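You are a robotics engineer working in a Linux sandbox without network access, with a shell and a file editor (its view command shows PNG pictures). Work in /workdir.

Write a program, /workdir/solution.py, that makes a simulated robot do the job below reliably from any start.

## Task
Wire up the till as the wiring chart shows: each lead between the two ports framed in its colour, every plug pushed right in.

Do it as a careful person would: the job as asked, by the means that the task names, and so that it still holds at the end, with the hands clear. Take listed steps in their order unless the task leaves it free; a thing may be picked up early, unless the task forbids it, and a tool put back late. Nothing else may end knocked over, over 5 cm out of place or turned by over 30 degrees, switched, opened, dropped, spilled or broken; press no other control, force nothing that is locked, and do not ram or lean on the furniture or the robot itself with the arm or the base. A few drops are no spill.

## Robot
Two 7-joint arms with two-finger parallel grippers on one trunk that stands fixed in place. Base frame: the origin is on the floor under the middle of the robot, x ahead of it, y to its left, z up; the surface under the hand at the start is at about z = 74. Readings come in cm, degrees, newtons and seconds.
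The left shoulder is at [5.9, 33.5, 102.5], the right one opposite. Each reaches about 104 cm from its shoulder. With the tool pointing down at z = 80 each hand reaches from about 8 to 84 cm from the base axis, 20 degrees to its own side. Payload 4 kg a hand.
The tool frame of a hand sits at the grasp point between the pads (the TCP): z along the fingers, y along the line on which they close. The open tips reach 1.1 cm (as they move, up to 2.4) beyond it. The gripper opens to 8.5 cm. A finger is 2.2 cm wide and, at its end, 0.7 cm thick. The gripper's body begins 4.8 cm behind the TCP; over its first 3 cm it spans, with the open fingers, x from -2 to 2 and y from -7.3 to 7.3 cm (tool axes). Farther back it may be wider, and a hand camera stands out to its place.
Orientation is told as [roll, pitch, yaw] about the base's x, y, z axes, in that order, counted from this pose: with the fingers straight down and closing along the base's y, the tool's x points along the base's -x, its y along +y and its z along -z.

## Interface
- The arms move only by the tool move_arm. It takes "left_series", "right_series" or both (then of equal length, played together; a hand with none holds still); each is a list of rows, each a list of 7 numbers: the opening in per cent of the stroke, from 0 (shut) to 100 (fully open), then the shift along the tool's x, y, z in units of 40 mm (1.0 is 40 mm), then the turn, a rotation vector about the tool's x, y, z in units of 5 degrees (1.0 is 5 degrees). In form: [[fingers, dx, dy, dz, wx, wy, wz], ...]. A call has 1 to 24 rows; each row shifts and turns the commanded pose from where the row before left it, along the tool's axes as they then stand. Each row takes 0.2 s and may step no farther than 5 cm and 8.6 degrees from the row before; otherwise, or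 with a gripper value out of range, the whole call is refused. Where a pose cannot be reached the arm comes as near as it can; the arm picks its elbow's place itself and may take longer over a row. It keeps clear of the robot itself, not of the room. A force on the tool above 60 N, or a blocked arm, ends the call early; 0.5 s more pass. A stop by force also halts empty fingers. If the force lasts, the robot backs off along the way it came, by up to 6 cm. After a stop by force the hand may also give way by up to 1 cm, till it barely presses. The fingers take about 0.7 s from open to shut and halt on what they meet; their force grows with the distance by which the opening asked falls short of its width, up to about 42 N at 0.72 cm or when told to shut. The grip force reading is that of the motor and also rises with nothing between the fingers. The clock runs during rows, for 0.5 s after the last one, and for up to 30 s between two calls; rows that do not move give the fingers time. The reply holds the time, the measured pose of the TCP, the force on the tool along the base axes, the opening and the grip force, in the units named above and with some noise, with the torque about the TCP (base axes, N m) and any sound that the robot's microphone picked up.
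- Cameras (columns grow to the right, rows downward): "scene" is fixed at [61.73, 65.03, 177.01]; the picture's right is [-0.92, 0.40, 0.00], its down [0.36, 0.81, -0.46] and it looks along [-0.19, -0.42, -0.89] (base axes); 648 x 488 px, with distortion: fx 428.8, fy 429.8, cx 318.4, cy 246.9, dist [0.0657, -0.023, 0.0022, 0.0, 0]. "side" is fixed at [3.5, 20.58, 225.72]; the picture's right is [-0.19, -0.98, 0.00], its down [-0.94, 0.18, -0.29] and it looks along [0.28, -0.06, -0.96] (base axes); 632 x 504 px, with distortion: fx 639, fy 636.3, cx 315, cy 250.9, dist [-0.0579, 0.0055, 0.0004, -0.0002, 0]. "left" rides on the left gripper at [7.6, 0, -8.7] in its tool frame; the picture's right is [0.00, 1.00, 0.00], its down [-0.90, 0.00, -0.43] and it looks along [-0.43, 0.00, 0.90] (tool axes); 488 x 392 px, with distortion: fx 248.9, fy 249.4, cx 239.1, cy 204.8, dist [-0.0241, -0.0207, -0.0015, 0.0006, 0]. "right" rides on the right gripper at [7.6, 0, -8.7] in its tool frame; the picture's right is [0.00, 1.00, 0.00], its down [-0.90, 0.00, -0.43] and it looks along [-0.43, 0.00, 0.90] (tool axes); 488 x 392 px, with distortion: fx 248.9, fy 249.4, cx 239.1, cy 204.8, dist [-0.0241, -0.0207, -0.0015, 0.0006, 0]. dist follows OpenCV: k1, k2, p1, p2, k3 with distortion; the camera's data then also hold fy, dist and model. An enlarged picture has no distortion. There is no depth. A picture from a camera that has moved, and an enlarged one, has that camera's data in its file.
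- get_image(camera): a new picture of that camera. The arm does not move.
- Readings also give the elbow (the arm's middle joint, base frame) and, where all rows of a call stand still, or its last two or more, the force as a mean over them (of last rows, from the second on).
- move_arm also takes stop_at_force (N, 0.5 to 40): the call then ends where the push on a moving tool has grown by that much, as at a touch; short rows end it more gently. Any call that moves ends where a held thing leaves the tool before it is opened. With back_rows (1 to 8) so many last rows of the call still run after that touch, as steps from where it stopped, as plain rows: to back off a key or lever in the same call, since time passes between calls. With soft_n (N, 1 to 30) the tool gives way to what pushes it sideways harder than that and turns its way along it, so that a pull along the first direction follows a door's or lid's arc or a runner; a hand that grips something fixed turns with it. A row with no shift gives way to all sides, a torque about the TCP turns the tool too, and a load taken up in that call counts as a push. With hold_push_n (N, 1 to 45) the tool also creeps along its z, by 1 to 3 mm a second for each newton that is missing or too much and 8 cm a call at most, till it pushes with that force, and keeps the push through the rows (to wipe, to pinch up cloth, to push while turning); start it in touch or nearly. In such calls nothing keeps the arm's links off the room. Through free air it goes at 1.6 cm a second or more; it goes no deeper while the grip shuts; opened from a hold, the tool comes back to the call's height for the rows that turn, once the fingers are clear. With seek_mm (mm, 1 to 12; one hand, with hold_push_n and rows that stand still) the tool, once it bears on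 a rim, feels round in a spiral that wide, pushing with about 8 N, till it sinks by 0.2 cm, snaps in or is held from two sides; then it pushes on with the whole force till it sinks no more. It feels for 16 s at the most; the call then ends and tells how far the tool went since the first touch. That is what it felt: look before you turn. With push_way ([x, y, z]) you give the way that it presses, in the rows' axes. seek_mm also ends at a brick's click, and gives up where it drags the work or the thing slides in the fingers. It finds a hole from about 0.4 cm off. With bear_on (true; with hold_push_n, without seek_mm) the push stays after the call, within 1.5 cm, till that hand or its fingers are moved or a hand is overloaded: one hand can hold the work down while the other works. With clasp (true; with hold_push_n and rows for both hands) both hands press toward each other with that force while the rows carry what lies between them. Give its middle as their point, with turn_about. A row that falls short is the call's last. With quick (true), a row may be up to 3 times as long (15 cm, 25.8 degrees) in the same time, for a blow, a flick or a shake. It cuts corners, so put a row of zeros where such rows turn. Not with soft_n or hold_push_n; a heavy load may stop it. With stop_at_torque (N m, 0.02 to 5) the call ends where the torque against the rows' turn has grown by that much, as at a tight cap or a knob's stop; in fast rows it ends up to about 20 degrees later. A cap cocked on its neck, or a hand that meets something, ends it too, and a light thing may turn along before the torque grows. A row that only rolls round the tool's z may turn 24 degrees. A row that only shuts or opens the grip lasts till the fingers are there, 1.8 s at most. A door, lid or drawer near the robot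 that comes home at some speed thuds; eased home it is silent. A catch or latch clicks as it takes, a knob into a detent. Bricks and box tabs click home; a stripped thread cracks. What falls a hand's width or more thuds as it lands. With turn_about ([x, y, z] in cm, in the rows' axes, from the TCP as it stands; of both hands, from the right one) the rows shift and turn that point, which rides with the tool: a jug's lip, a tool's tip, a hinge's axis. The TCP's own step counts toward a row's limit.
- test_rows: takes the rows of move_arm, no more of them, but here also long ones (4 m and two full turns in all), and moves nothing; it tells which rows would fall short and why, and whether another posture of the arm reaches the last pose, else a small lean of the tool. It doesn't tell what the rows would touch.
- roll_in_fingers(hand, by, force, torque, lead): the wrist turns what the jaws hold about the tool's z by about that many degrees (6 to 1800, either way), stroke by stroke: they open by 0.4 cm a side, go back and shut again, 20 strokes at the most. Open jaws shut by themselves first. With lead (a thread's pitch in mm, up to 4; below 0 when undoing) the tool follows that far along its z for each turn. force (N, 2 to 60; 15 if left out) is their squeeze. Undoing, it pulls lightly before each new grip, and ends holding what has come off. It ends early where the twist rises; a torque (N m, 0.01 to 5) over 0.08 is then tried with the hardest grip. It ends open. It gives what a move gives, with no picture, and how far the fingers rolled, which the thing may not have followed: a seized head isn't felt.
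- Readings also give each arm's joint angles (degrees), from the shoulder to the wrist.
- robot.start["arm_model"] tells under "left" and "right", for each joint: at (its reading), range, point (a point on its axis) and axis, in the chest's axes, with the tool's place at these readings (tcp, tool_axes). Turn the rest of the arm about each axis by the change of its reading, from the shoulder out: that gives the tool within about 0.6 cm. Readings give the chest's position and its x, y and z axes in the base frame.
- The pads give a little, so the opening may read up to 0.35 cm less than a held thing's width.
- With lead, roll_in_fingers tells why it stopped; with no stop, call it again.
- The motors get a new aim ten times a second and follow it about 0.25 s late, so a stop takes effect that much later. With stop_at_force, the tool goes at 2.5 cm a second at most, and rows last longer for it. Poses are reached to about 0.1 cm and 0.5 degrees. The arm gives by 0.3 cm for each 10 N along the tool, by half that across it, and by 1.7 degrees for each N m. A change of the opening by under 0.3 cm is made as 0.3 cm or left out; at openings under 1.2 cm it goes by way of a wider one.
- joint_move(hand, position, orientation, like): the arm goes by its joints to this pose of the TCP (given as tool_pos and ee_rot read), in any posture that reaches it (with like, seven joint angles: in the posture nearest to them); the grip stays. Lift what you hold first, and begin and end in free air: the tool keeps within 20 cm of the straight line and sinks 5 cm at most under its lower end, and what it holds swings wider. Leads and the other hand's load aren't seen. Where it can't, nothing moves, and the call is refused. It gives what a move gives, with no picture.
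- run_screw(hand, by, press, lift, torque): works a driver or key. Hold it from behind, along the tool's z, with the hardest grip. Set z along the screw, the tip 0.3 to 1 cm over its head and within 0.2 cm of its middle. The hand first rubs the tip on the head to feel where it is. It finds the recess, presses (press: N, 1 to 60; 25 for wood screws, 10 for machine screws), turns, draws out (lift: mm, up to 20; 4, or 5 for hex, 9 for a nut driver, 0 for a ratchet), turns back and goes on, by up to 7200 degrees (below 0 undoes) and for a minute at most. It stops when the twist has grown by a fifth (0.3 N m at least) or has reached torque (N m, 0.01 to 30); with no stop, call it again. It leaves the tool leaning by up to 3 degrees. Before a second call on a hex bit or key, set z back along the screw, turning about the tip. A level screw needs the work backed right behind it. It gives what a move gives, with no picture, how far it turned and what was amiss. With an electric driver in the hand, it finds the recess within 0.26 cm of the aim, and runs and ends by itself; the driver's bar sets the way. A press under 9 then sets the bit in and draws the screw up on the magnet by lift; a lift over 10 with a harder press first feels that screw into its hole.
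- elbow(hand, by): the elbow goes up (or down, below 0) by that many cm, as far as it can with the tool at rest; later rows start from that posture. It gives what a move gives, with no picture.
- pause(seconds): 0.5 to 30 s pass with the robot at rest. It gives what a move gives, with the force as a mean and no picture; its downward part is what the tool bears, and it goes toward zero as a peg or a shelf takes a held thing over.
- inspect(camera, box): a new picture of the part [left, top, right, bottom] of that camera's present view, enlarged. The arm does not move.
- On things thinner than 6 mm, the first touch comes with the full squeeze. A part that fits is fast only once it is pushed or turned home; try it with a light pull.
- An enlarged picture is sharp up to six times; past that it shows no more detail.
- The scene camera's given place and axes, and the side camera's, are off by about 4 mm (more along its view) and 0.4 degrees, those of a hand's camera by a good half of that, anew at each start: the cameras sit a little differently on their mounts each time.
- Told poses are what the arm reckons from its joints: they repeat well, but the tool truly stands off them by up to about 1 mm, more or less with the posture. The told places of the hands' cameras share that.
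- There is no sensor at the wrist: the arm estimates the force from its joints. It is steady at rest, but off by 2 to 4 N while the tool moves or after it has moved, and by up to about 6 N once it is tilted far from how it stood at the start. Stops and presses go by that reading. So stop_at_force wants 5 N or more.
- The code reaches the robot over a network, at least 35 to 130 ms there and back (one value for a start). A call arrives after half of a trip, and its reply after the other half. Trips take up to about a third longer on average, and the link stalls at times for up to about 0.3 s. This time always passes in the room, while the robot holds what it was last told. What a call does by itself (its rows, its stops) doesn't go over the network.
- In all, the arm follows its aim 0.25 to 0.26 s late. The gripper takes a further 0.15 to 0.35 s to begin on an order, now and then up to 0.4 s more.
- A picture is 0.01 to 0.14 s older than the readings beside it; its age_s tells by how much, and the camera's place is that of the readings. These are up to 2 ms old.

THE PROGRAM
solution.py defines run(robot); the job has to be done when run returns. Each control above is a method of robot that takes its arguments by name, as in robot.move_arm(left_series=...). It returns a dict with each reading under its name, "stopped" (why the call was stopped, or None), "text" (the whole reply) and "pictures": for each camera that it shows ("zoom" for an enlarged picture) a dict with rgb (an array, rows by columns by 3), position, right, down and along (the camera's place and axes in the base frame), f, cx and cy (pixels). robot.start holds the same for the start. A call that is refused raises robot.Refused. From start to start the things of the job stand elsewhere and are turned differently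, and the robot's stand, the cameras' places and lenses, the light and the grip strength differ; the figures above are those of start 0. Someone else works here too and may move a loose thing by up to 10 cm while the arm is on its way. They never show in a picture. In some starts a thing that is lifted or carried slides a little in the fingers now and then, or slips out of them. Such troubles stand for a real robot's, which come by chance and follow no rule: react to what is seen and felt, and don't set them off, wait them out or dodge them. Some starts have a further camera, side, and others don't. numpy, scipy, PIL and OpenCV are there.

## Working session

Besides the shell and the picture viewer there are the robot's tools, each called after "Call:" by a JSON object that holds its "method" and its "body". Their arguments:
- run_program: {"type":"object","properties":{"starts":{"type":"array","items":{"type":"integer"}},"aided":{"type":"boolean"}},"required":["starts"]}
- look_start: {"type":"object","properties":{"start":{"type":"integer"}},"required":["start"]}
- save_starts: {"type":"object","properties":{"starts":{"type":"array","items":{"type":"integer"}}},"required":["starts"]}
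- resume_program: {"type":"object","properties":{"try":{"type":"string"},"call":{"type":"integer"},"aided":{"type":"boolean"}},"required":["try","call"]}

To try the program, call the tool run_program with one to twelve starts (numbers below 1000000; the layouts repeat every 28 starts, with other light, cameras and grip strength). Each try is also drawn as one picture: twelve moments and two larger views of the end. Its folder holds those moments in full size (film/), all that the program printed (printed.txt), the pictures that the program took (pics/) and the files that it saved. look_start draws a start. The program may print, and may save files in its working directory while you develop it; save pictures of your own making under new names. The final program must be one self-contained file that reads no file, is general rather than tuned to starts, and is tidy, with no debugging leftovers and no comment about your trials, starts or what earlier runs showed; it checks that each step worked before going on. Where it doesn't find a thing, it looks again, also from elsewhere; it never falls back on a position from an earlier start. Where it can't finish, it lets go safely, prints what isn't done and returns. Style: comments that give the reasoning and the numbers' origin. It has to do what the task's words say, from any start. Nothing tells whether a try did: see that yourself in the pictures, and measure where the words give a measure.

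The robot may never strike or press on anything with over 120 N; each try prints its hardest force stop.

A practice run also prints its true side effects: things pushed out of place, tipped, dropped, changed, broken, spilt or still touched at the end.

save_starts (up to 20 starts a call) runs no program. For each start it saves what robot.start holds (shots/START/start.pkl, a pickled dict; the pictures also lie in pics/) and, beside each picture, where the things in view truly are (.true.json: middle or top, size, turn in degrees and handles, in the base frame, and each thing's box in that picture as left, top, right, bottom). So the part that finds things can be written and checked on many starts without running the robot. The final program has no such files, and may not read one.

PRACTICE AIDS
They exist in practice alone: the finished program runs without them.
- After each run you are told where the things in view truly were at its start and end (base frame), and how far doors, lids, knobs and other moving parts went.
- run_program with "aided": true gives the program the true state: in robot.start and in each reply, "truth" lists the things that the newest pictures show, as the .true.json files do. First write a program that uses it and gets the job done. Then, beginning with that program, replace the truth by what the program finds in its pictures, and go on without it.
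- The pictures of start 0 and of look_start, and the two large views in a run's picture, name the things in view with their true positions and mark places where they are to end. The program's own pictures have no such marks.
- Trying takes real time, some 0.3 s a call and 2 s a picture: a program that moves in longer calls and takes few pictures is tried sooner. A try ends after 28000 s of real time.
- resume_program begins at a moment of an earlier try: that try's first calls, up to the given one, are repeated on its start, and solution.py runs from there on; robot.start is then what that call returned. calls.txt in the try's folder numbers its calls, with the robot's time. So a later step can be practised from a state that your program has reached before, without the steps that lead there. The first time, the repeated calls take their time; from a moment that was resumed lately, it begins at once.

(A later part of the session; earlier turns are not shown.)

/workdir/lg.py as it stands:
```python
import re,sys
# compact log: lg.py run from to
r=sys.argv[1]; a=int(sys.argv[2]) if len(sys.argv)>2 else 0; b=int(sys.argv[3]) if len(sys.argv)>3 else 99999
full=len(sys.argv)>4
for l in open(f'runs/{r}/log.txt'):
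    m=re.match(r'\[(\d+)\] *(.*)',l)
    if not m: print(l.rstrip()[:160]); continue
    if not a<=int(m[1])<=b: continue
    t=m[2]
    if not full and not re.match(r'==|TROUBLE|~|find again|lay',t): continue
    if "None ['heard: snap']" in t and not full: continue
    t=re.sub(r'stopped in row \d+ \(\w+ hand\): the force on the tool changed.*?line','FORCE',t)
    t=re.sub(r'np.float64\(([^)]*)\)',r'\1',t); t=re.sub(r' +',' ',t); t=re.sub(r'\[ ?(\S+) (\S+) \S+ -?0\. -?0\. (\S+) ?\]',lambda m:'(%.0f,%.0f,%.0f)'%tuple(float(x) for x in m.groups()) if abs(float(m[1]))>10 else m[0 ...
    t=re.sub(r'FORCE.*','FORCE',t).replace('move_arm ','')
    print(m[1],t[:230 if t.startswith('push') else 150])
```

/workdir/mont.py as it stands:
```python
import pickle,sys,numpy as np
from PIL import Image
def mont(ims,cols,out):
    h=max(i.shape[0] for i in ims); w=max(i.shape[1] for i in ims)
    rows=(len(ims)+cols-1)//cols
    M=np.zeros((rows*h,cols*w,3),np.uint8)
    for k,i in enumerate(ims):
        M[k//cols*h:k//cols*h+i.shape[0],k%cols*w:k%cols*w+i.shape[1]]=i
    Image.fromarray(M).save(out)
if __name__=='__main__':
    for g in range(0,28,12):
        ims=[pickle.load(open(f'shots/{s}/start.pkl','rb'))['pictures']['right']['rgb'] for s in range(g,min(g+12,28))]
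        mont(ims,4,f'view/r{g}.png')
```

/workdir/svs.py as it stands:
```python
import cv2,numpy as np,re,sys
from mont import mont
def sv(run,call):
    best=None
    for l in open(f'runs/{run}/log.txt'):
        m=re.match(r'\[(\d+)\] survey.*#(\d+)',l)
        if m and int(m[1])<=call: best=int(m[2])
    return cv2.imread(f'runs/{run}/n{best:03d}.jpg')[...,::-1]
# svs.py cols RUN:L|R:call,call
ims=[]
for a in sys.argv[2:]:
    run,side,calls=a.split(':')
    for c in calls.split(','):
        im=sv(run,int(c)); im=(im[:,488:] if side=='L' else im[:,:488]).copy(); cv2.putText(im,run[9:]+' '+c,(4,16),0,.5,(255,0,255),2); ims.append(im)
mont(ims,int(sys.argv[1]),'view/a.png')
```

View /workdir/view/a.png

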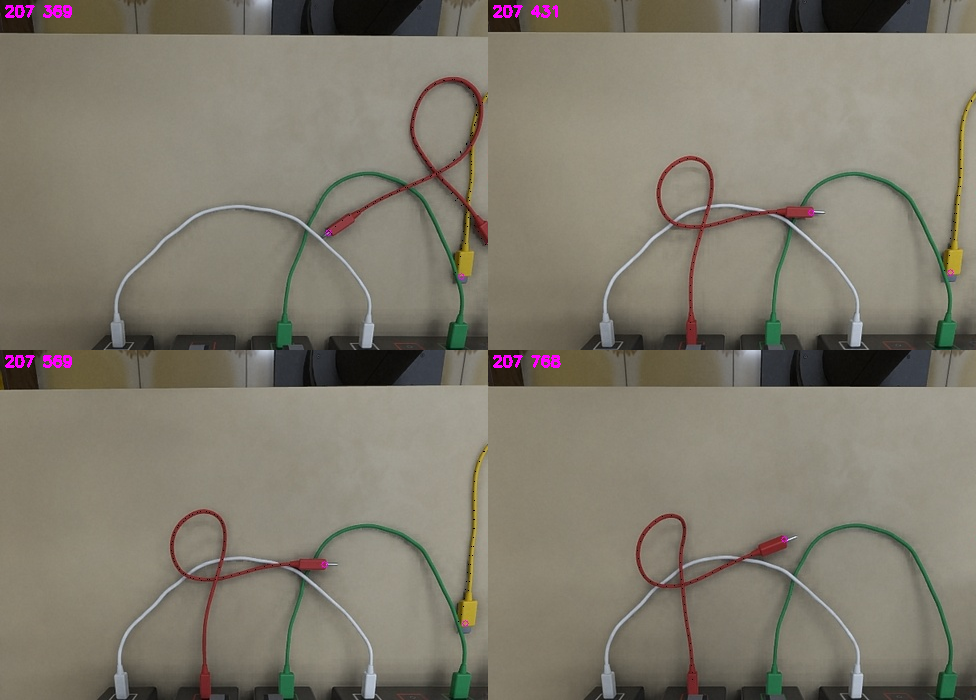

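Call:
{"method": "run_program", "body": {"starts": [212,213,214,215,216,217,218,219,220,221,222,223]}}

```text
start 212: the program ran to its end; ended at 758 s after 630 calls; force stops 0; side effects: none; picture: runs/042_start212/film.png
truly, at the start (base frame, cm): yellow lead middle [48.4, 21.8, 74.3]; yellow plug middle [58.3, 12.5, 74.5], turned -111.0 degrees; yellow plug middle [61.9, 21.8, 74.5], turned -111.0 degrees; blue lead middle [42.9, 36.8, 74.3]; blue plug middle [55.5, 31.2, 74.7], turned -92.0 degrees; blue plug middle [56.0, 41.2, 74.7], turned -92.0 degrees; green lead middle [44.2, -18.7, 74.4]; green plug middle [55.3, -10.8, 74.5], turned -76.0 degrees; green plug middle [57.6, -20.6, 74.5], turned -76.0 degrees; red lead middle [45.5, 0.9, 74.3]; red plug middle [59.1, 3.4, 74.6], turned -101.0 degrees; red plug middle [57.2, -6.4, 74.6], turned -101.0 degrees; white lead middle [34.1, -22.8, 74.1]; white plug middle [47.0, -18.5, 74.6], turned -93.0 degrees; white plug middle [46.4, -28.5, 74.6], turned -93.0 degrees; price display middle [73.0, -30.3, 84.4], turned -90.0 degrees
truly, at the end (base frame, cm): yellow lead middle [53.6, 24.2, 76.0]; yellow plug middle [64.9, 11.9, 78.0], turned -91.0 degrees; yellow plug middle [64.7, 37.0, 78.0], turned -84.0 degrees; blue lead middle [53.1, 15.8, 75.8]; blue plug middle [65.1, 6.4, 78.0], turned -90.0 degrees; blue plug middle [65.1, 23.5, 78.0], turned -90.0 degrees; green lead middle [53.2, -9.6, 75.7]; green plug middle [64.9, 0.9, 78.0], turned -89.0 degrees; green plug middle [64.9, -19.4, 78.0], turned -91.0 degrees; red lead middle [53.9, -17.6, 76.0]; red plug middle [65.1, -4.6, 78.0], turned -90.0 degrees; red plug middle [65.2, -30.3, 78.0], turned -90.0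 degrees; white lead middle [54.7, -24.9, 75.9]; white plug middle [64.9, -10.1, 78.0], turned -89.0 degrees; white plug middle [64.7, -40.4, 78.0], turned -98.0 degrees; receipt printer middle [73.1, 23.5, 79.9], turned -90.0 degrees
All ten plugs were seen to be right in.

start 213: the program ran to its end; ended at 871 s after 721 calls; force stops 0; side effects: none; picture: runs/042_start213/film.png
truly, at the start (base frame, cm): yellow lead middle [31.7, 1.8, 74.2]; yellow plug middle [45.3, 1.7, 74.5], turned -69.0 degrees; yellow plug middle [41.7, 11.0, 74.5], turned -69.0 degrees; blue lead middle [29.6, 24.3, 74.1]; blue plug middle [41.3, 17.1, 74.7], turned -100.0 degrees; blue plug middle [43.1, 26.9, 74.7], turned -100.0 degrees; green lead middle [38.8, -26.4, 74.4]; green plug middle [46.6, -15.3, 74.5], turned -57.0 degrees; green plug middle [52.1, -23.7, 74.5], turned -57.0 degrees; red lead middle [43.0, 7.1, 74.6]; red plug middle [56.4, 4.7, 74.6], turned -122.0 degrees; red plug middle [51.2, -3.8, 74.6], turned -122.0 degrees; white lead middle [32.2, -34.3, 74.3]; white plug middle [42.1, -24.9, 74.6], turned -68.0 degrees; white plug middle [45.8, -34.2, 74.6], turned -68.0 degrees; price display middle [68.0, -30.3, 84.4], turned -90.0 degrees
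truly, at the end (base frame, cm): yellow lead middle [48.8, 23.5, 76.0]; yellow plug middle [59.9, 11.0, 78.0], turned -91.0 degrees; yellow plug middle [59.6, 36.6, 78.0], turned -89.0 degrees; blue lead middle [47.9, 15.0, 75.8]; blue plug middle [60.1, 5.6, 78.0], turned -92.0 degrees; blue plug middle [60.1, 24.0, 78.0], turned -89.0 degrees; green lead middle [48.2, -10.9, 75.9]; green plug middle [59.9, 0.0, 78.0], turned -89.0 degrees; green plug middle [59.9, -20.5, 77.9], turned -90.0 degrees; red lead middle [48.8, -17.7, 76.2]; red plug middle [60.2, -5.5, 78.0], turned -90.0 degrees; red plug middle [60.2, -30.3, 78.0], turned -90.0 degrees; white lead middle [49.6, -25.4, 76.0]; white plug middle [60.0, -11.0, 78.0], turned -89.0 degrees; white plug middle [60.0, -39.9, 78.0], turned -91.0 degrees; receipt printer middle [68.1, 24.0, 79.9], turned -90.0 degrees
All ten plugs were seen to be right in.

start 214: the program ran to its end; ended at 854 s after 728 calls; force stops 0; side effects: none; picture: runs/042_start214/film.png
truly, at the start (base frame, cm): yellow lead middle [35.9, 17.6, 74.3]; yellow plug middle [47.8, 11.1, 74.5], turned -97.0 degrees; yellow plug middle [49.0, 21.0, 74.5], turned -97.0 degrees; blue lead middle [32.7, 33.0, 74.3]; blue plug middle [46.3, 30.8, 74.7], turned -78.0 degrees; blue plug middle [44.1, 40.6, 74.7], turned -78.0 degrees; green lead middle [35.3, -26.8, 74.3]; green plug middle [43.6, -16.1, 74.5], turned -59.0 degrees; green plug middle [48.7, -24.7, 74.5], turned -59.0 degrees; red lead middle [34.2, 4.6, 74.3]; red plug middle [47.8, 2.3, 74.6], turned -121.0 degrees; red plug middle [42.7, -6.3, 74.6], turned -121.0 degrees; white lead middle [26.6, -26.0, 74.3]; white plug middle [39.9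, -25.7, 74.7], turned -110.0 degrees; white plug middle [37.3, -34.4, 74.7], turned -108.0 degrees; receipt printer middle [63.0, 23.2, 79.9], turned -89.0 degrees
truly, at the end (base frame, cm): yellow lead middle [44.7, 21.4, 76.1]; yellow plug middle [54.9, 11.0, 77.9], turned -90.0 degrees; yellow plug middle [54.7, 36.2, 78.0], turned -85.0 degrees; blue lead middle [43.1, 14.7, 75.9]; blue plug middle [55.1, 5.5, 78.0], turned -91.0 degrees; blue plug middle [55.1, 23.1, 78.0], turned -89.0 degrees; green lead middle [43.3, -10.7, 75.6]; green plug middle [54.9, 0.0, 78.0], turned -89.0 degrees; green plug middle [54.9, -20.4, 78.0], turned -90.0 degrees; red lead middle [44.3, -19.7, 76.1]; red plug middle [55.2, -5.5, 78.0], turned -89.0 degrees; red plug middle [55.2, -30.3, 78.0], turned -90.0 degrees; white lead middle [44.7, -24.5, 76.2]; white plug middle [54.9, -11.0, 77.9], turned -89.0 degrees; white plug middle [55.0, -40.0, 78.0], turned -90.0 degrees; price display middle [63.1, -30.3, 84.4], turned -90.0 degrees
All ten plugs were seen to be right in.

start 215: the program ran to its end; ended at 1281 s after 1096 calls; force stops 0; side effects: none; picture: runs/042_start215/film.png
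truly, at the start (base frame, cm): yellow lead middle [28.0, 5.8, 74.3]; yellow plug middle [41.5, 4.0, 74.5], turned -76.0 degrees; yellow plug middle [39.1, 13.7, 74.5], turned -76.0 degrees; blue lead middle [26.8, 30.3, 74.3]; blue plug middle [36.0, 20.1, 74.7], turned -117.0 degrees; blue plug middle [40.5, 29.1, 74.7], turned -117.0 degrees; green lead middle [29.5, -19.3, 74.4]; green plug middle [42.9, -19.4, 74.5], turned -111.0 degrees; green plug middle [39.6, -28.6, 74.5], turned -112.0 degrees; red lead middle [30.8, -9.8, 74.4]; red plug middle [42.7, -2.4, 74.6], turned -77.0 degrees; red plug middle [44.3, -12.3, 74.6], turned -79.0 degrees; white lead middle [30.5, -47.7, 74.3]; white plug middle [39.8, -37.9, 74.6], turned -65.0 degrees; white plug middle [44.0, -46.9, 74.6], turned -65.0 degrees; receipt printer middle [57.2, 18.0, 79.9], turned -94.0 degrees
truly, at the end (base frame, cm): yellow lead middle [38.7, 16.4, 76.0]; yellow plug middle [49.9, 6.0, 77.9], turned -90.0 degrees; yellow plug middle [49.6, 30.2, 78.0], turned -85.0 degrees; blue lead middle [38.3, 12.1, 76.1]; blue plug middle [50.1, 0.5, 78.0], turned -92.0 degrees; blue plug middle [49.7, 18.6, 78.0], turned -95.0 degrees; green lead middle [38.3, -16.1, 75.6]; green plug middle [49.9, -5.1, 78.0], turned -89.0 degrees; green plug middle [49.9, -25.5, 77.9], turned -90.0 degrees; red lead middle [39.3, -24.0, 76.0]; red plug middle [50.2, -35.3, 78.0], turned -90.0 degrees; red plug middle [50.2, -10.5, 78.0], turned 90.0 degrees; white lead middle [39.4, -30.2, 75.9]; white plug middle [49.9, -16.1, 78.0], turned -88.0 degrees; white plug middle [49.8, -44.8, 78.0], turned -93.0 degrees; receipt printer middle [57.7, 18.0, 79.9], turned -94.0 degrees
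All ten plugs were seen to be right in.

start 216: the program ran to its end; ended at 706 s after 604 calls; force stops 0; side effects: none; picture: runs/042_start216/film.png
truly, at the start (base frame, cm): yellow lead middle [42.7, 20.3, 74.3]; yellow plug middle [52.3, 10.7, 74.5], turned -113.0 degrees; yellow plug middle [56.3, 19.9, 74.5], turned -113.0 degrees; blue lead middle [32.4, 27.5, 74.3]; blue plug middle [45.0, 22.0, 74.7], turned -92.0 degrees; blue plug middle [45.3, 32.0, 74.7], turned -92.0 degrees; green lead middle [37.3, -10.1, 74.4]; green plug middle [50.9, -4.8, 74.5], turned -86.0 degrees; green plug middle [48.9, -15.2, 74.5], turned -85.0 degrees; red lead middle [37.9, -3.4, 74.3]; red plug middle [50.9, 0.9, 74.6], turned -92.0 degrees; red plug middle [50.5, -9.0, 74.6], turned -92.0 degrees; white lead middle [34.5, -42.8, 74.3]; white plug middle [41.5, -31.1, 74.6], turned -53.0 degrees; white plug middle [47.5, -39.1, 74.6], turned -53.0 degrees; receipt printer middle [67.6, 18.8, 79.9], turned -89.0 degrees
truly, at the end (base frame, cm): yellow lead middle [49.2, 19.8, 76.0]; yellow plug middle [59.9, 6.4, 78.0], turned -90.0 degrees; yellow plug middle [59.9, 33.2, 78.0], turned -89.0 degrees; blue lead middle [47.8, 9.6, 75.9]; blue plug middle [60.1, 0.9, 78.0], turned -91.0 degrees; blue plug middle [60.0, 18.6, 78.0], turned -88.0 degrees; green lead middle [48.7, -16.5, 75.6]; green plug middle [59.9, -4.7, 77.9], turned -88.0 degrees; green plug middle [59.9, -25.5, 78.0], turned -90.0 degrees; red lead middle [48.8, -21.9, 76.1]; red plug middle [60.2, -10.1, 78.0], turned -90.0 degrees; red plug middle [60.1, -35.3, 78.0], turned -91.0 degrees; white lead middle [49.7, -30.4, 75.9]; white plug middle [60.0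, -15.7, 78.0], turned -89.0 degrees; white plug middle [59.9, -44.9, 78.0], turned -89.0 degrees; receipt printer middle [68.0, 18.8, 79.9], turned -89.0 degrees
All ten plugs were seen to be right in.

start 217: the program ran to its end; ended at 687 s after 595 calls; force stops 0; side effects: none; picture: runs/042_start217/film.png
truly, at the start (base frame, cm): yellow lead middle [40.3, 4.5, 74.3]; yellow plug middle [54.5, 5.2, 74.6], turned -62.0 degrees; yellow plug middle [47.7, 16.4, 74.5], turned -59.0 degrees; blue lead middle [35.9, 27.8, 74.3]; blue plug middle [48.5, 22.3, 74.7], turned -92.0 degrees; blue plug middle [48.9, 32.3, 74.7], turned -92.0 degrees; green lead middle [40.8, -1.0, 74.4]; green plug middle [55.5, -5.0, 74.5], turned -122.0 degrees; green plug middle [46.6, -11.1, 74.5], turned -115.0 degrees; red lead middle [41.2, 5.7, 74.6]; red plug middle [54.1, 10.0, 74.6], turned -92.0 degrees; red plug middle [54.1, 0.1, 74.7], turned -92.0 degrees; white lead middle [40.7, -27.6, 74.3]; white plug middle [53.6, -23.5, 74.6], turned -94.0 degrees; white plug middle [52.9, -33.5, 74.6], turned -94.0 degrees; card terminal middle [68.0, -15.5, 77.6], turned -90.0 degrees
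truly, at the end (base frame, cm): yellow lead middle [48.9, 27.9, 75.9]; yellow plug middle [59.9, 16.0, 78.0], turned -90.0 degrees; yellow plug middle [59.9, 40.8, 78.0], turned -90.0 degrees; blue lead middle [47.9, 19.7, 75.9]; blue plug middle [60.1, 10.5, 78.0], turned -91.0 degrees; blue plug middle [60.1, 28.5, 78.0], turned -90.0 degrees; green lead middle [48.2, -5.1, 75.8]; green plug middle [59.9, 5.0, 78.0], turned -90.0 degrees; green plug middle [59.9, -15.5, 78.0], turned -91.0 degrees; red lead middle [48.7, -13.1, 76.1]; red plug middle [60.1, -0.5, 78.0], turned -90.0 degrees; red plug middle [60.2, -25.3, 78.0], turned -90.0 degrees; white lead middle [49.8, -20.8, 76.0]; white plug middle [59.9, -6.0, 78.0], turned -90.0 degrees; white plug middle [59.8, -36.1, 78.0], turned -94.0 degrees; receipt printer middle [68.1, 28.5, 79.9], turned -90.0 degrees
All ten plugs were seen to be right in.

start 218: the program ran to its end; ended at 770 s after 611 calls; force stops 0; side effects: none; picture: runs/042_start218/film.png
truly, at the start (base frame, cm): yellow lead middle [43.6, 7.1, 74.3]; yellow plug middle [56.2, 1.9, 74.5], turned -91.0 degrees; yellow plug middle [56.3, 11.9, 74.5], turned -91.0 degrees; blue lead middle [40.9, 13.5, 74.4]; blue plug middle [53.7, 8.4, 74.7], turned -91.0 degrees; blue plug middle [53.7, 18.4, 74.7], turned -90.0 degrees; green lead middle [38.7, -9.3, 74.4]; green plug middle [52.3, -9.7, 74.6], turned -110.0 degrees; green plug middle [48.5, -18.5, 74.6], turned -111.0 degrees; red lead middle [48.2, -11.5, 74.3]; red plug middle [60.3, -4.9, 74.6], turned -83.0 degrees; red plug middle [61.7, -14.8, 74.6], turned -82.0 degrees; white lead middle [43.6, -43.2, 74.3]; white plug middle [56.0,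 -37.6, 74.6], turned -88.0 degrees; white plug middle [56.4, -47.6, 74.6], turned -88.0 degrees; card terminal middle [72.3, -29.9, 77.6], turned -92.0 degrees
truly, at the end (base frame, cm): yellow lead middle [53.7, 13.8, 76.1]; yellow plug middle [64.9, 1.2, 78.0], turned -92.0 degrees; yellow plug middle [64.8, 26.2, 78.0], turned -87.0 degrees; blue lead middle [52.9, 4.7, 75.8]; blue plug middle [65.1, -4.3, 78.0], turned -91.0 degrees; blue plug middle [65.1, 13.3, 78.0], turned -89.0 degrees; green lead middle [53.1, -20.0, 75.8]; green plug middle [64.9, -9.8, 78.0], turned -89.0 degrees; green plug middle [64.9, -30.1, 78.0], turned -90.0 degrees; red lead middle [53.8, -27.8, 76.1]; red plug middle [65.2, -15.3, 78.0], turned -91.0 degrees; red plug middle [65.2, -40.3, 78.0], turned -90.0 degrees; white lead middle [54.7, -35.4, 75.9]; white plug middle [65.0, -20.9, 78.0], turned -89.0 degrees; white plug middle [64.9, -50.0, 78.0], turned -91.0 degrees; price display middle [73.1, -40.3, 84.4], turned -90.0 degrees
All ten plugs were seen to be right in.

start 219: the program ran to its end; ended at 702 s after 612 calls; force stops 0; side effects: none; picture: runs/042_start219/film.png
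truly, at the start (base frame, cm): yellow lead middle [33.1, 20.4, 74.4]; yellow plug middle [46.4, 15.4, 74.6], turned -85.0 degrees; yellow plug middle [44.9, 25.4, 74.5], turned -95.0 degrees; blue lead middle [36.4, 32.0, 74.4]; blue plug middle [49.9, 34.0, 74.7], turned -65.0 degrees; blue plug middle [45.2, 42.5, 74.7], turned -60.0 degrees; green lead middle [42.3, -15.5, 74.3]; green plug middle [53.9, -8.5, 74.5], turned -81.0 degrees; green plug middle [55.5, -18.4, 74.5], turned -81.0 degrees; red lead middle [41.5, 10.3, 74.4]; red plug middle [55.4, 10.7, 74.6], turned -109.0 degrees; red plug middle [52.0, 1.3, 74.6], turned -111.0 degrees; white lead middle [32.4, -22.7, 74.3]; white plug middle [43.2, -14.3, 74.7], turned -72.0 degrees; white plug middle [45.9, -23.9, 74.6], turned -74.0 degrees; card terminal middle [68.0, -15.5, 77.6], turned -90.0 degrees
truly, at the end (base frame, cm): yellow lead middle [49.3, 29.0, 76.0]; yellow plug middle [59.9, 15.6, 78.1], turned -90.0 degrees; yellow plug middle [59.6, 42.8, 78.0], turned -83.0 degrees; blue lead middle [48.0, 19.7, 75.8]; blue plug middle [60.1, 10.2, 78.0], turned -91.0 degrees; blue plug middle [60.1, 28.9, 78.0], turned -90.0 degrees; green lead middle [48.1, -5.7, 75.8]; green plug middle [59.9, 4.4, 77.9], turned -86.0 degrees; green plug middle [59.9, -15.5, 77.9], turned -90.0 degrees; red lead middle [48.7, -13.0, 76.0]; red plug middle [60.1, -0.9, 78.0], turned -90.0 degrees; red plug middle [60.2, -25.3, 78.0], turned -90.0 degrees; white lead middle [49.5, -21.1, 75.9]; white plug middle [59.9, -6.5, 78.0], turned -88.0 degrees; white plug middle [59.8, -35.9, 78.0], turned -94.0 degrees; receipt printer middle [68.1, 28.9, 79.9], turned -90.0 degrees
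All ten plugs were seen to be right in.

start 220: the program ran to its end; ended at 782 s after 634 calls; force stops 0; side effects: none; picture: runs/042_start220/film.png
truly, at the start (base frame, cm): yellow lead middle [40.0, 14.4, 74.3]; yellow plug middle [50.1, 5.3, 74.5], turned -104.0 degrees; yellow plug middle [53.5, 14.9, 74.5], turned -110.0 degrees; blue lead middle [33.7, 26.7, 74.3]; blue plug middle [45.7, 19.9, 74.7], turned -100.0 degrees; blue plug middle [47.1, 29.8, 74.7], turned -98.0 degrees; green lead middle [32.8, -6.8, 74.3]; green plug middle [46.2, -4.5, 74.5], turned -102.0 degrees; green plug middle [44.2, -14.3, 74.5], turned -102.0 degrees; red lead middle [40.6, 4.6, 74.4]; red plug middle [52.5, 11.1, 74.6], turned -86.0 degrees; red plug middle [54.4, 0.5, 74.6], turned -87.0 degrees; white lead middle [36.0, -33.6, 74.3]; white plug middle [49.3, -30.9, 74.6], turned -100.0 degrees; white plug middle [47.5, -40.8, 74.6], turned -100.0 degrees; receipt printer middle [65.5, 18.1, 79.9], turned -92.0 degrees
truly, at the end (base frame, cm): yellow lead middle [49.1, 19.1, 76.0]; yellow plug middle [59.9, 5.9, 78.0], turned -91.0 degrees; yellow plug middle [59.9, 32.7, 78.0], turned -89.0 degrees; blue lead middle [47.9, 9.4, 75.8]; blue plug middle [60.1, 0.4, 78.0], turned -90.0 degrees; blue plug middle [60.1, 18.0, 78.0], turned -90.0 degrees; green lead middle [48.1, -15.2, 75.7]; green plug middle [59.9, -5.1, 78.0], turned -90.0 degrees; green plug middle [59.9, -25.4, 77.9], turned -93.0 degrees; red lead middle [48.7, -23.0, 76.0]; red plug middle [60.2, -10.6, 78.0], turned -90.0 degrees; red plug middle [60.2, -35.3, 78.0], turned -90.0 degrees; white lead middle [49.6, -30.5, 75.9]; white plug middle [59.9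, -16.2, 78.0], turned -89.0 degrees; white plug middle [60.0, -45.0, 78.0], turned -91.0 degrees; receipt printer middle [68.1, 18.0, 79.9], turned -90.0 degrees
All ten plugs were seen to be right in.

start 221: the program ran to its end; ended at 1554 s after 1549 calls; force stops 0; side effects: none; picture: runs/042_start221/film.png
truly, at the start (base frame, cm): yellow lead middle [31.6, 3.9, 74.4]; yellow plug middle [44.8, 1.5, 74.5], turned -83.0 degrees; yellow plug middle [43.1, 11.2, 74.5], turned -82.0 degrees; blue lead middle [30.9, 30.4, 74.3]; blue plug middle [44.3, 33.7, 74.7], turned -55.0 degrees; blue plug middle [38.5, 41.9, 74.7], turned -55.0 degrees; green lead middle [28.7, -19.9, 74.3]; green plug middle [38.7, -10.7, 74.5], turned -69.0 degrees; green plug middle [42.3, -20.1, 74.5], turned -69.0 degrees; red lead middle [31.8, 2.7, 74.4]; red plug middle [45.5, 6.0, 74.6], turned -91.0 degrees; red plug middle [43.7, -3.9, 74.6], turned -96.0 degrees; white lead middle [30.6, -33.0, 74.3]; white plug middle [44.2, -31.9, 74.6], turned -107.0 degrees; white plug middle [41.3, -41.4, 74.6], turned -107.0 degrees; card terminal middle [58.0, -20.5, 77.6], turned -90.0 degrees
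truly, at the end (base frame, cm): yellow lead middle [46.9, 49.1, 75.0]; yellow plug middle [34.2, 57.7, 74.5], turned 83.0 degrees; yellow plug middle [47.6, 36.2, 78.0], turned -88.0 degrees; blue lead middle [38.5, 16.8, 75.8]; blue plug middle [50.1, 5.5, 78.0], turned -91.0 degrees; blue plug middle [50.1, 23.5, 78.0], turned -92.0 degrees; green lead middle [38.2, -10.4, 75.8]; green plug middle [49.9, -0.1, 78.0], turned -89.0 degrees; green plug middle [49.9, -20.6, 78.0], turned -90.0 degrees; red lead middle [46.1, 47.8, 74.4]; red plug middle [48.0, 32.0, 74.6], turned 178.0 degrees; red plug middle [34.2, 43.2, 74.6], turned 108.0 degrees; white lead middle [39.6, -25.4, 76.0]; white plug middle [50.0, -11.1, 78.0], turned -89.0 degrees; white plug middle [49.9, -40.0, 78.0], turned -91.0 degrees; receipt printer middle [58.1, 23.5, 79.9], turned -90.0 degrees
Not done: no plug was seen right in at the red port at y = -30; no plug was seen right in at the red port at y = -6; no plug was seen right in at the yellow port at y = 11.

start 222: the program ran to its end; ended at 820 s after 639 calls; force stops 0; side effects: none; picture: runs/042_start222/film.png
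truly, at the start (base frame, cm): yellow lead middle [40.2, 15.9, 74.3]; yellow plug middle [53.1, 11.8, 74.5], turned -86.0 degrees; yellow plug middle [52.4, 21.8, 74.5], turned -86.0 degrees; blue lead middle [45.7, 35.7, 74.3]; blue plug middle [58.4, 30.3, 74.7], turned -92.0 degrees; blue plug middle [58.7, 40.3, 74.7], turned -92.0 degrees; green lead middle [37.8, -7.8, 74.3]; green plug middle [50.6, -3.3, 74.5], turned -90.0 degrees; green plug middle [50.2, -13.3, 74.5], turned -89.0 degrees; red lead middle [42.2, -6.0, 74.4]; red plug middle [52.1, 2.5, 74.6], turned -81.0 degrees; red plug middle [56.9, -7.5, 74.6], turned -72.0 degrees; white lead middle [42.2, -26.3, 74.3]; white plug middle [55.8, -26.1, 74.6], turned -111.0 degrees; white plug middle [52.3, -35.5, 74.6], turned -111.0 degrees; receipt printer middle [71.0, 23.8, 79.9], turned -87.0 degrees
truly, at the end (base frame, cm): yellow lead middle [53.9, 23.8, 75.9]; yellow plug middle [64.8, 10.5, 77.9], turned -94.0 degrees; yellow plug middle [64.9, 36.9, 78.0], turned -88.0 degrees; blue lead middle [53.0, 14.2, 75.9]; blue plug middle [65.1, 4.8, 78.0], turned -91.0 degrees; blue plug middle [65.1, 23.9, 78.0], turned -88.0 degrees; green lead middle [53.1, -10.7, 75.7]; green plug middle [64.9, -0.7, 78.0], turned -90.0 degrees; green plug middle [64.9, -20.5, 77.9], turned -91.0 degrees; red lead middle [53.9, -18.8, 76.1]; red plug middle [65.2, -6.2, 78.0], turned -90.0 degrees; red plug middle [65.2, -31.8, 78.0], turned -90.0 degrees; white lead middle [54.6, -26.3, 75.9]; white plug middle [64.9, -11.7, 78.0], turned -89.0 degrees; white plug middle [64.8, -41.0, 78.0], turned -92.0 degrees; receipt printer middle [73.1, 24.0, 79.9], turned -90.0 degrees
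All ten plugs were seen to be right in.

start 223: the program ran to its end; ended at 755 s after 584 calls; force stops 0; side effects: none; picture: runs/042_start223/film.png
truly, at the start (base frame, cm): yellow lead middle [39.0, 17.6, 74.3]; yellow plug middle [46.3, 6.1, 74.5], turned -120.0 degrees; yellow plug middle [52.2, 14.5, 74.5], turned -125.0 degrees; blue lead middle [36.5, 34.1, 74.3]; blue plug middle [50.2, 32.6, 74.7], turned -75.0 degrees; blue plug middle [47.6, 42.2, 74.7], turned -75.0 degrees; green lead middle [38.6, -16.2, 74.3]; green plug middle [47.6, -6.8, 74.5], turned -72.0 degrees; green plug middle [52.5, -15.6, 74.5], turned -65.0 degrees; red lead middle [38.9, 6.1, 74.4]; red plug middle [51.5, 10.7, 74.6], turned -94.0 degrees; red plug middle [52.0, -0.2, 74.6], turned -99.0 degrees; white lead middle [36.3, -20.3, 74.5]; white plug middle [49.2, -23.9, 74.7], turned -125.0 degrees; white plug middle [43.5, -31.9, 74.6], turned -123.0 degrees; card terminal middle [66.7, -15.1, 77.6], turned -85.0 degrees
truly, at the end (base frame, cm): yellow lead middle [49.3, 29.2, 76.1]; yellow plug middle [60.0, 16.7, 78.0], turned -90.0 degrees; yellow plug middle [59.9, 43.7, 78.0], turned -89.0 degrees; blue lead middle [48.8, 22.7, 76.0]; blue plug middle [60.1, 11.3, 78.0], turned -91.0 degrees; blue plug middle [60.1, 28.0, 78.0], turned -89.0 degrees; green lead middle [48.8, -6.3, 75.6]; green plug middle [59.9, 5.7, 78.0], turned -89.0 degrees; green plug middle [59.9, -14.7, 77.9], turned -90.0 degrees; red lead middle [49.0, -11.9, 76.0]; red plug middle [60.2, 0.2, 78.0], turned -89.0 degrees; red plug middle [60.2, -25.3, 78.0], turned -90.0 degrees; white lead middle [49.8, -20.4, 75.9]; white plug middle [59.9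, -5.3, 78.0], turned -88.0 degrees; white plug middle [59.9, -35.2, 78.0], turned -91.0 degrees; receipt printer middle [68.1, 28.1, 79.9], turned -90.0 degrees
All ten plugs were seen to be right in.
```

```bash
cd /workdir; python lg.py 042_start221 0 760 | cut -c1-150; grep costs runs/042_start221/log.txt | head -12 | cut -c1-150; python svs.py 2 042_start221:L:40,211,258,355,400,450
```

```text
41 == green ('right', -12.0, True) (44,-20,24) (51,-21,0) 
87 == white ('right', -12.0, True) (43,-42,-18) (51,-40,-0) 
134 == green ('right', -12.0, True) (40,-11,18) (51,-0,-2) 
180 == white ('right', -12.0, True) (46,-32,-12) (51,-11,-1) 
227 == blue ('left', -12.0, True) (46,35,36) (51,5,0) 
270 == blue ('left', -12.0, True) (39,39,72) (50,23,3) 
321 == yellow ('left', -12.0, True) (45,11,6) (49,36,7) 
370 == drag red (44,-1,-60) hidden False hooks {} grips 0 first False 
401 == drag yellow (43,2,-30) hidden False hooks {'red': 2.0} grips 0 first False 
432 == drag red (46,12,-48) hidden False hooks {'blue': 9.3, 'yellow': 18.700000000000003} grips 0 first False 
463 == drag red (46,7,-72) hidden False hooks {'blue': 13.700000000000001, 'yellow': 22.900000000000002} grips 0 first False 
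494 == drag red (46,7,-72) hidden False hooks {'blue': 14.3, 'yellow': 18.1} grips 0 first False 
525 == drag red (44,8,-96) hidden False hooks {'blue': 11.200000000000001} grips 4 first False 
556 == doubtful yellow (51,37,5) True 
567 find again yellow [array([ 50.05, 42.15, 77.94, 0. , 0. , -12. ])] 
571 == mend yellow False True 
591 == drag yellow (49,28,6) hidden False hooks {'red': 3.3} grips 0 first False 
640 == red ('left', -12.0, True) (30,33,138) (51,-30,-0) 
652 TROUBLE another lead lies between the fingers and the red plug 
674 == yellow ('left', -4.0, True) (34,27,-48) (52,11,-0) 
685 ~ FORCE
686 ~ FORCE
690 TROUBLE the left arm stopped: FORCE
696 == drag yellow (35,28,-48) hidden False hooks {} grips 0 first True 
759 == drag yellow (32,26,-78) hidden False hooks {} grips 0 first False 
[40] costs w-42:1.2 w-33:3.2 r-4:26.4y r6:44.4y g-20:0.5 g-11:3.7 b35:5.3 b43:22.4 y1:38.2r y11:11.2r 
[86] costs w-42:1.2 w-33:3.2 r-4:26.4y r6:44.4y g-10:2.7 b35:5.3 b43:22.4 y1:38.2r y11:11.2r 
[131] costs w-32:11.1 r-4:26.4y r6:44.4y g-11:2.7 b35:5.3 b43:22.4 y1:21.7 y11:3.7 
[179] costs w-32:0.1 r-4:26.4gy r6:44.4gy b35:5.7 b43:22.4 y2:22.2 y11:3.7 
[226] costs r-4:24.4gy r6:44.4gy b35:5.8 b43:22.5 y2:38.3r y11:11.2r 
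[269] costs r-4:25.9gby r6:50.4gby b39:-0.2 y2:39.7rb y11:12.3rb 
[320] costs r-4:24.4gby r6:44.9gby y2:21.7b y11:1.7b 
[370] costs r-1:14.0by r5:36.0by y1:20.5rb 
[401] costs r0:26.1by r5:42.1by y2:20.7rb 
[432] costs r12:24.8by r13:47.0by y14:33.1r 
[463] costs r7:23.2by r12:46.7by y12:33.0r 
[494] costs r7:26.6by r9:42.6by y12:32.6r 
```

View /workdir/view/a.png

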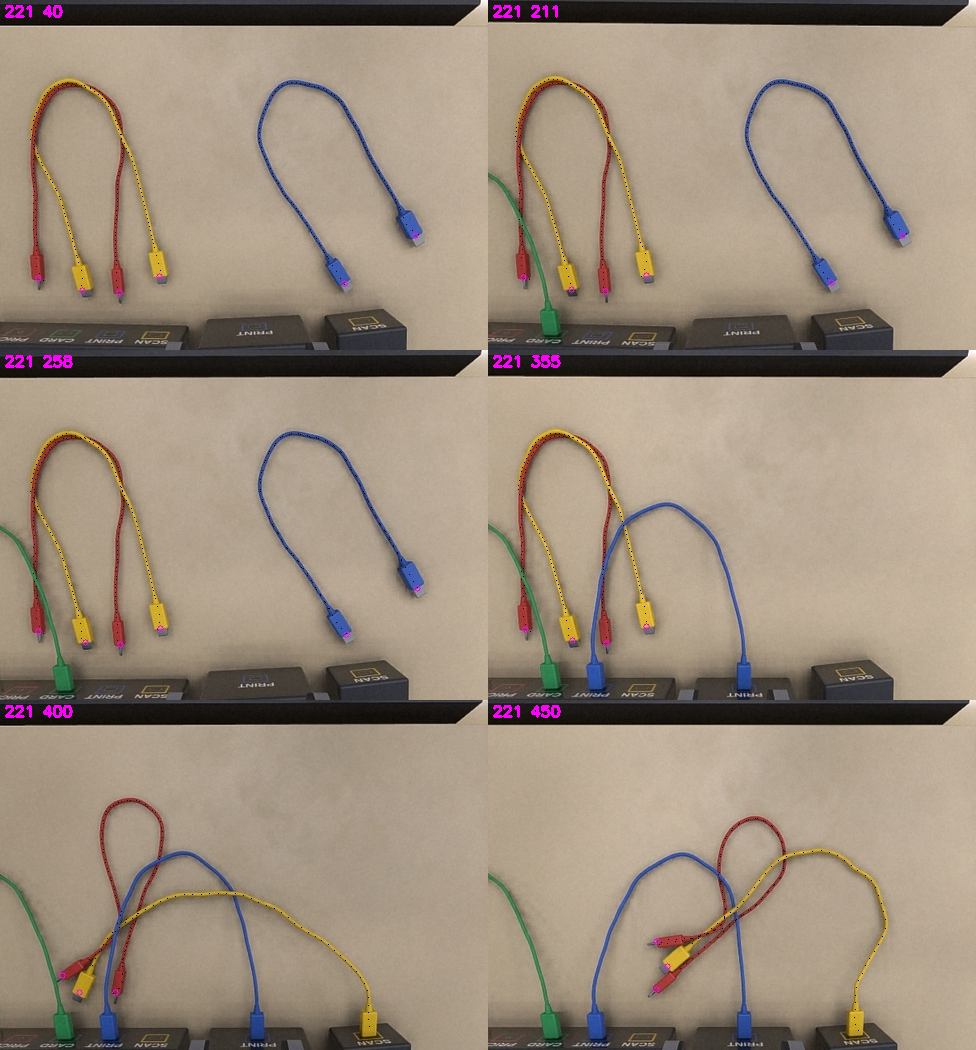

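```bash
cd /workdir && ls runs/042_start221/pics | grep png | head -28 | tr '\n' ' '; python - <<'EOF'
import cv2,numpy as np,glob,os
run='runs/042_start221'
calls=[int(l.split()[0]) for l in open(run+'/calls.txt') if l.split()[-1]=='inspect']
zs=sorted(glob.glob(run+'/pics/*_zoom.png'),key=lambda p:int(os.path.basename(p).split('_')[0]))
z=dict(zip(calls,zs))
ims=[]
for c in (40,369,400):
    k=max(k for k in z if k<=c); im=cv2.imread(z[k])[50:330,10:190]
    ims.append(cv2.resize(im,None,fx=2.8,fy=2.8,interpolation=cv2.INTER_CUBIC))
cv2.imwrite('view/a.png',np.concatenate(ims,1))
EOF
```

```text
000_left.png 000_right.png 000_scene.png 000_side.png 007_zoom.png 012_zoom.png 015_right.png 016_zoom.png 017_zoom.png 018_zoom.png 019_zoom.png 020_zoom.png 021_zoom.png 025_left.png 026_zoom.png 027_zoom.png 028_zoom.png 029_zoom.png 034_zoom.png 039_zoom.png 042_zoom.png 046_zoom.png 053_zoom.png 057_zoom.png 060_zoom.png 067_zoom.png 094_zoom.png 098_zoom.png 
```

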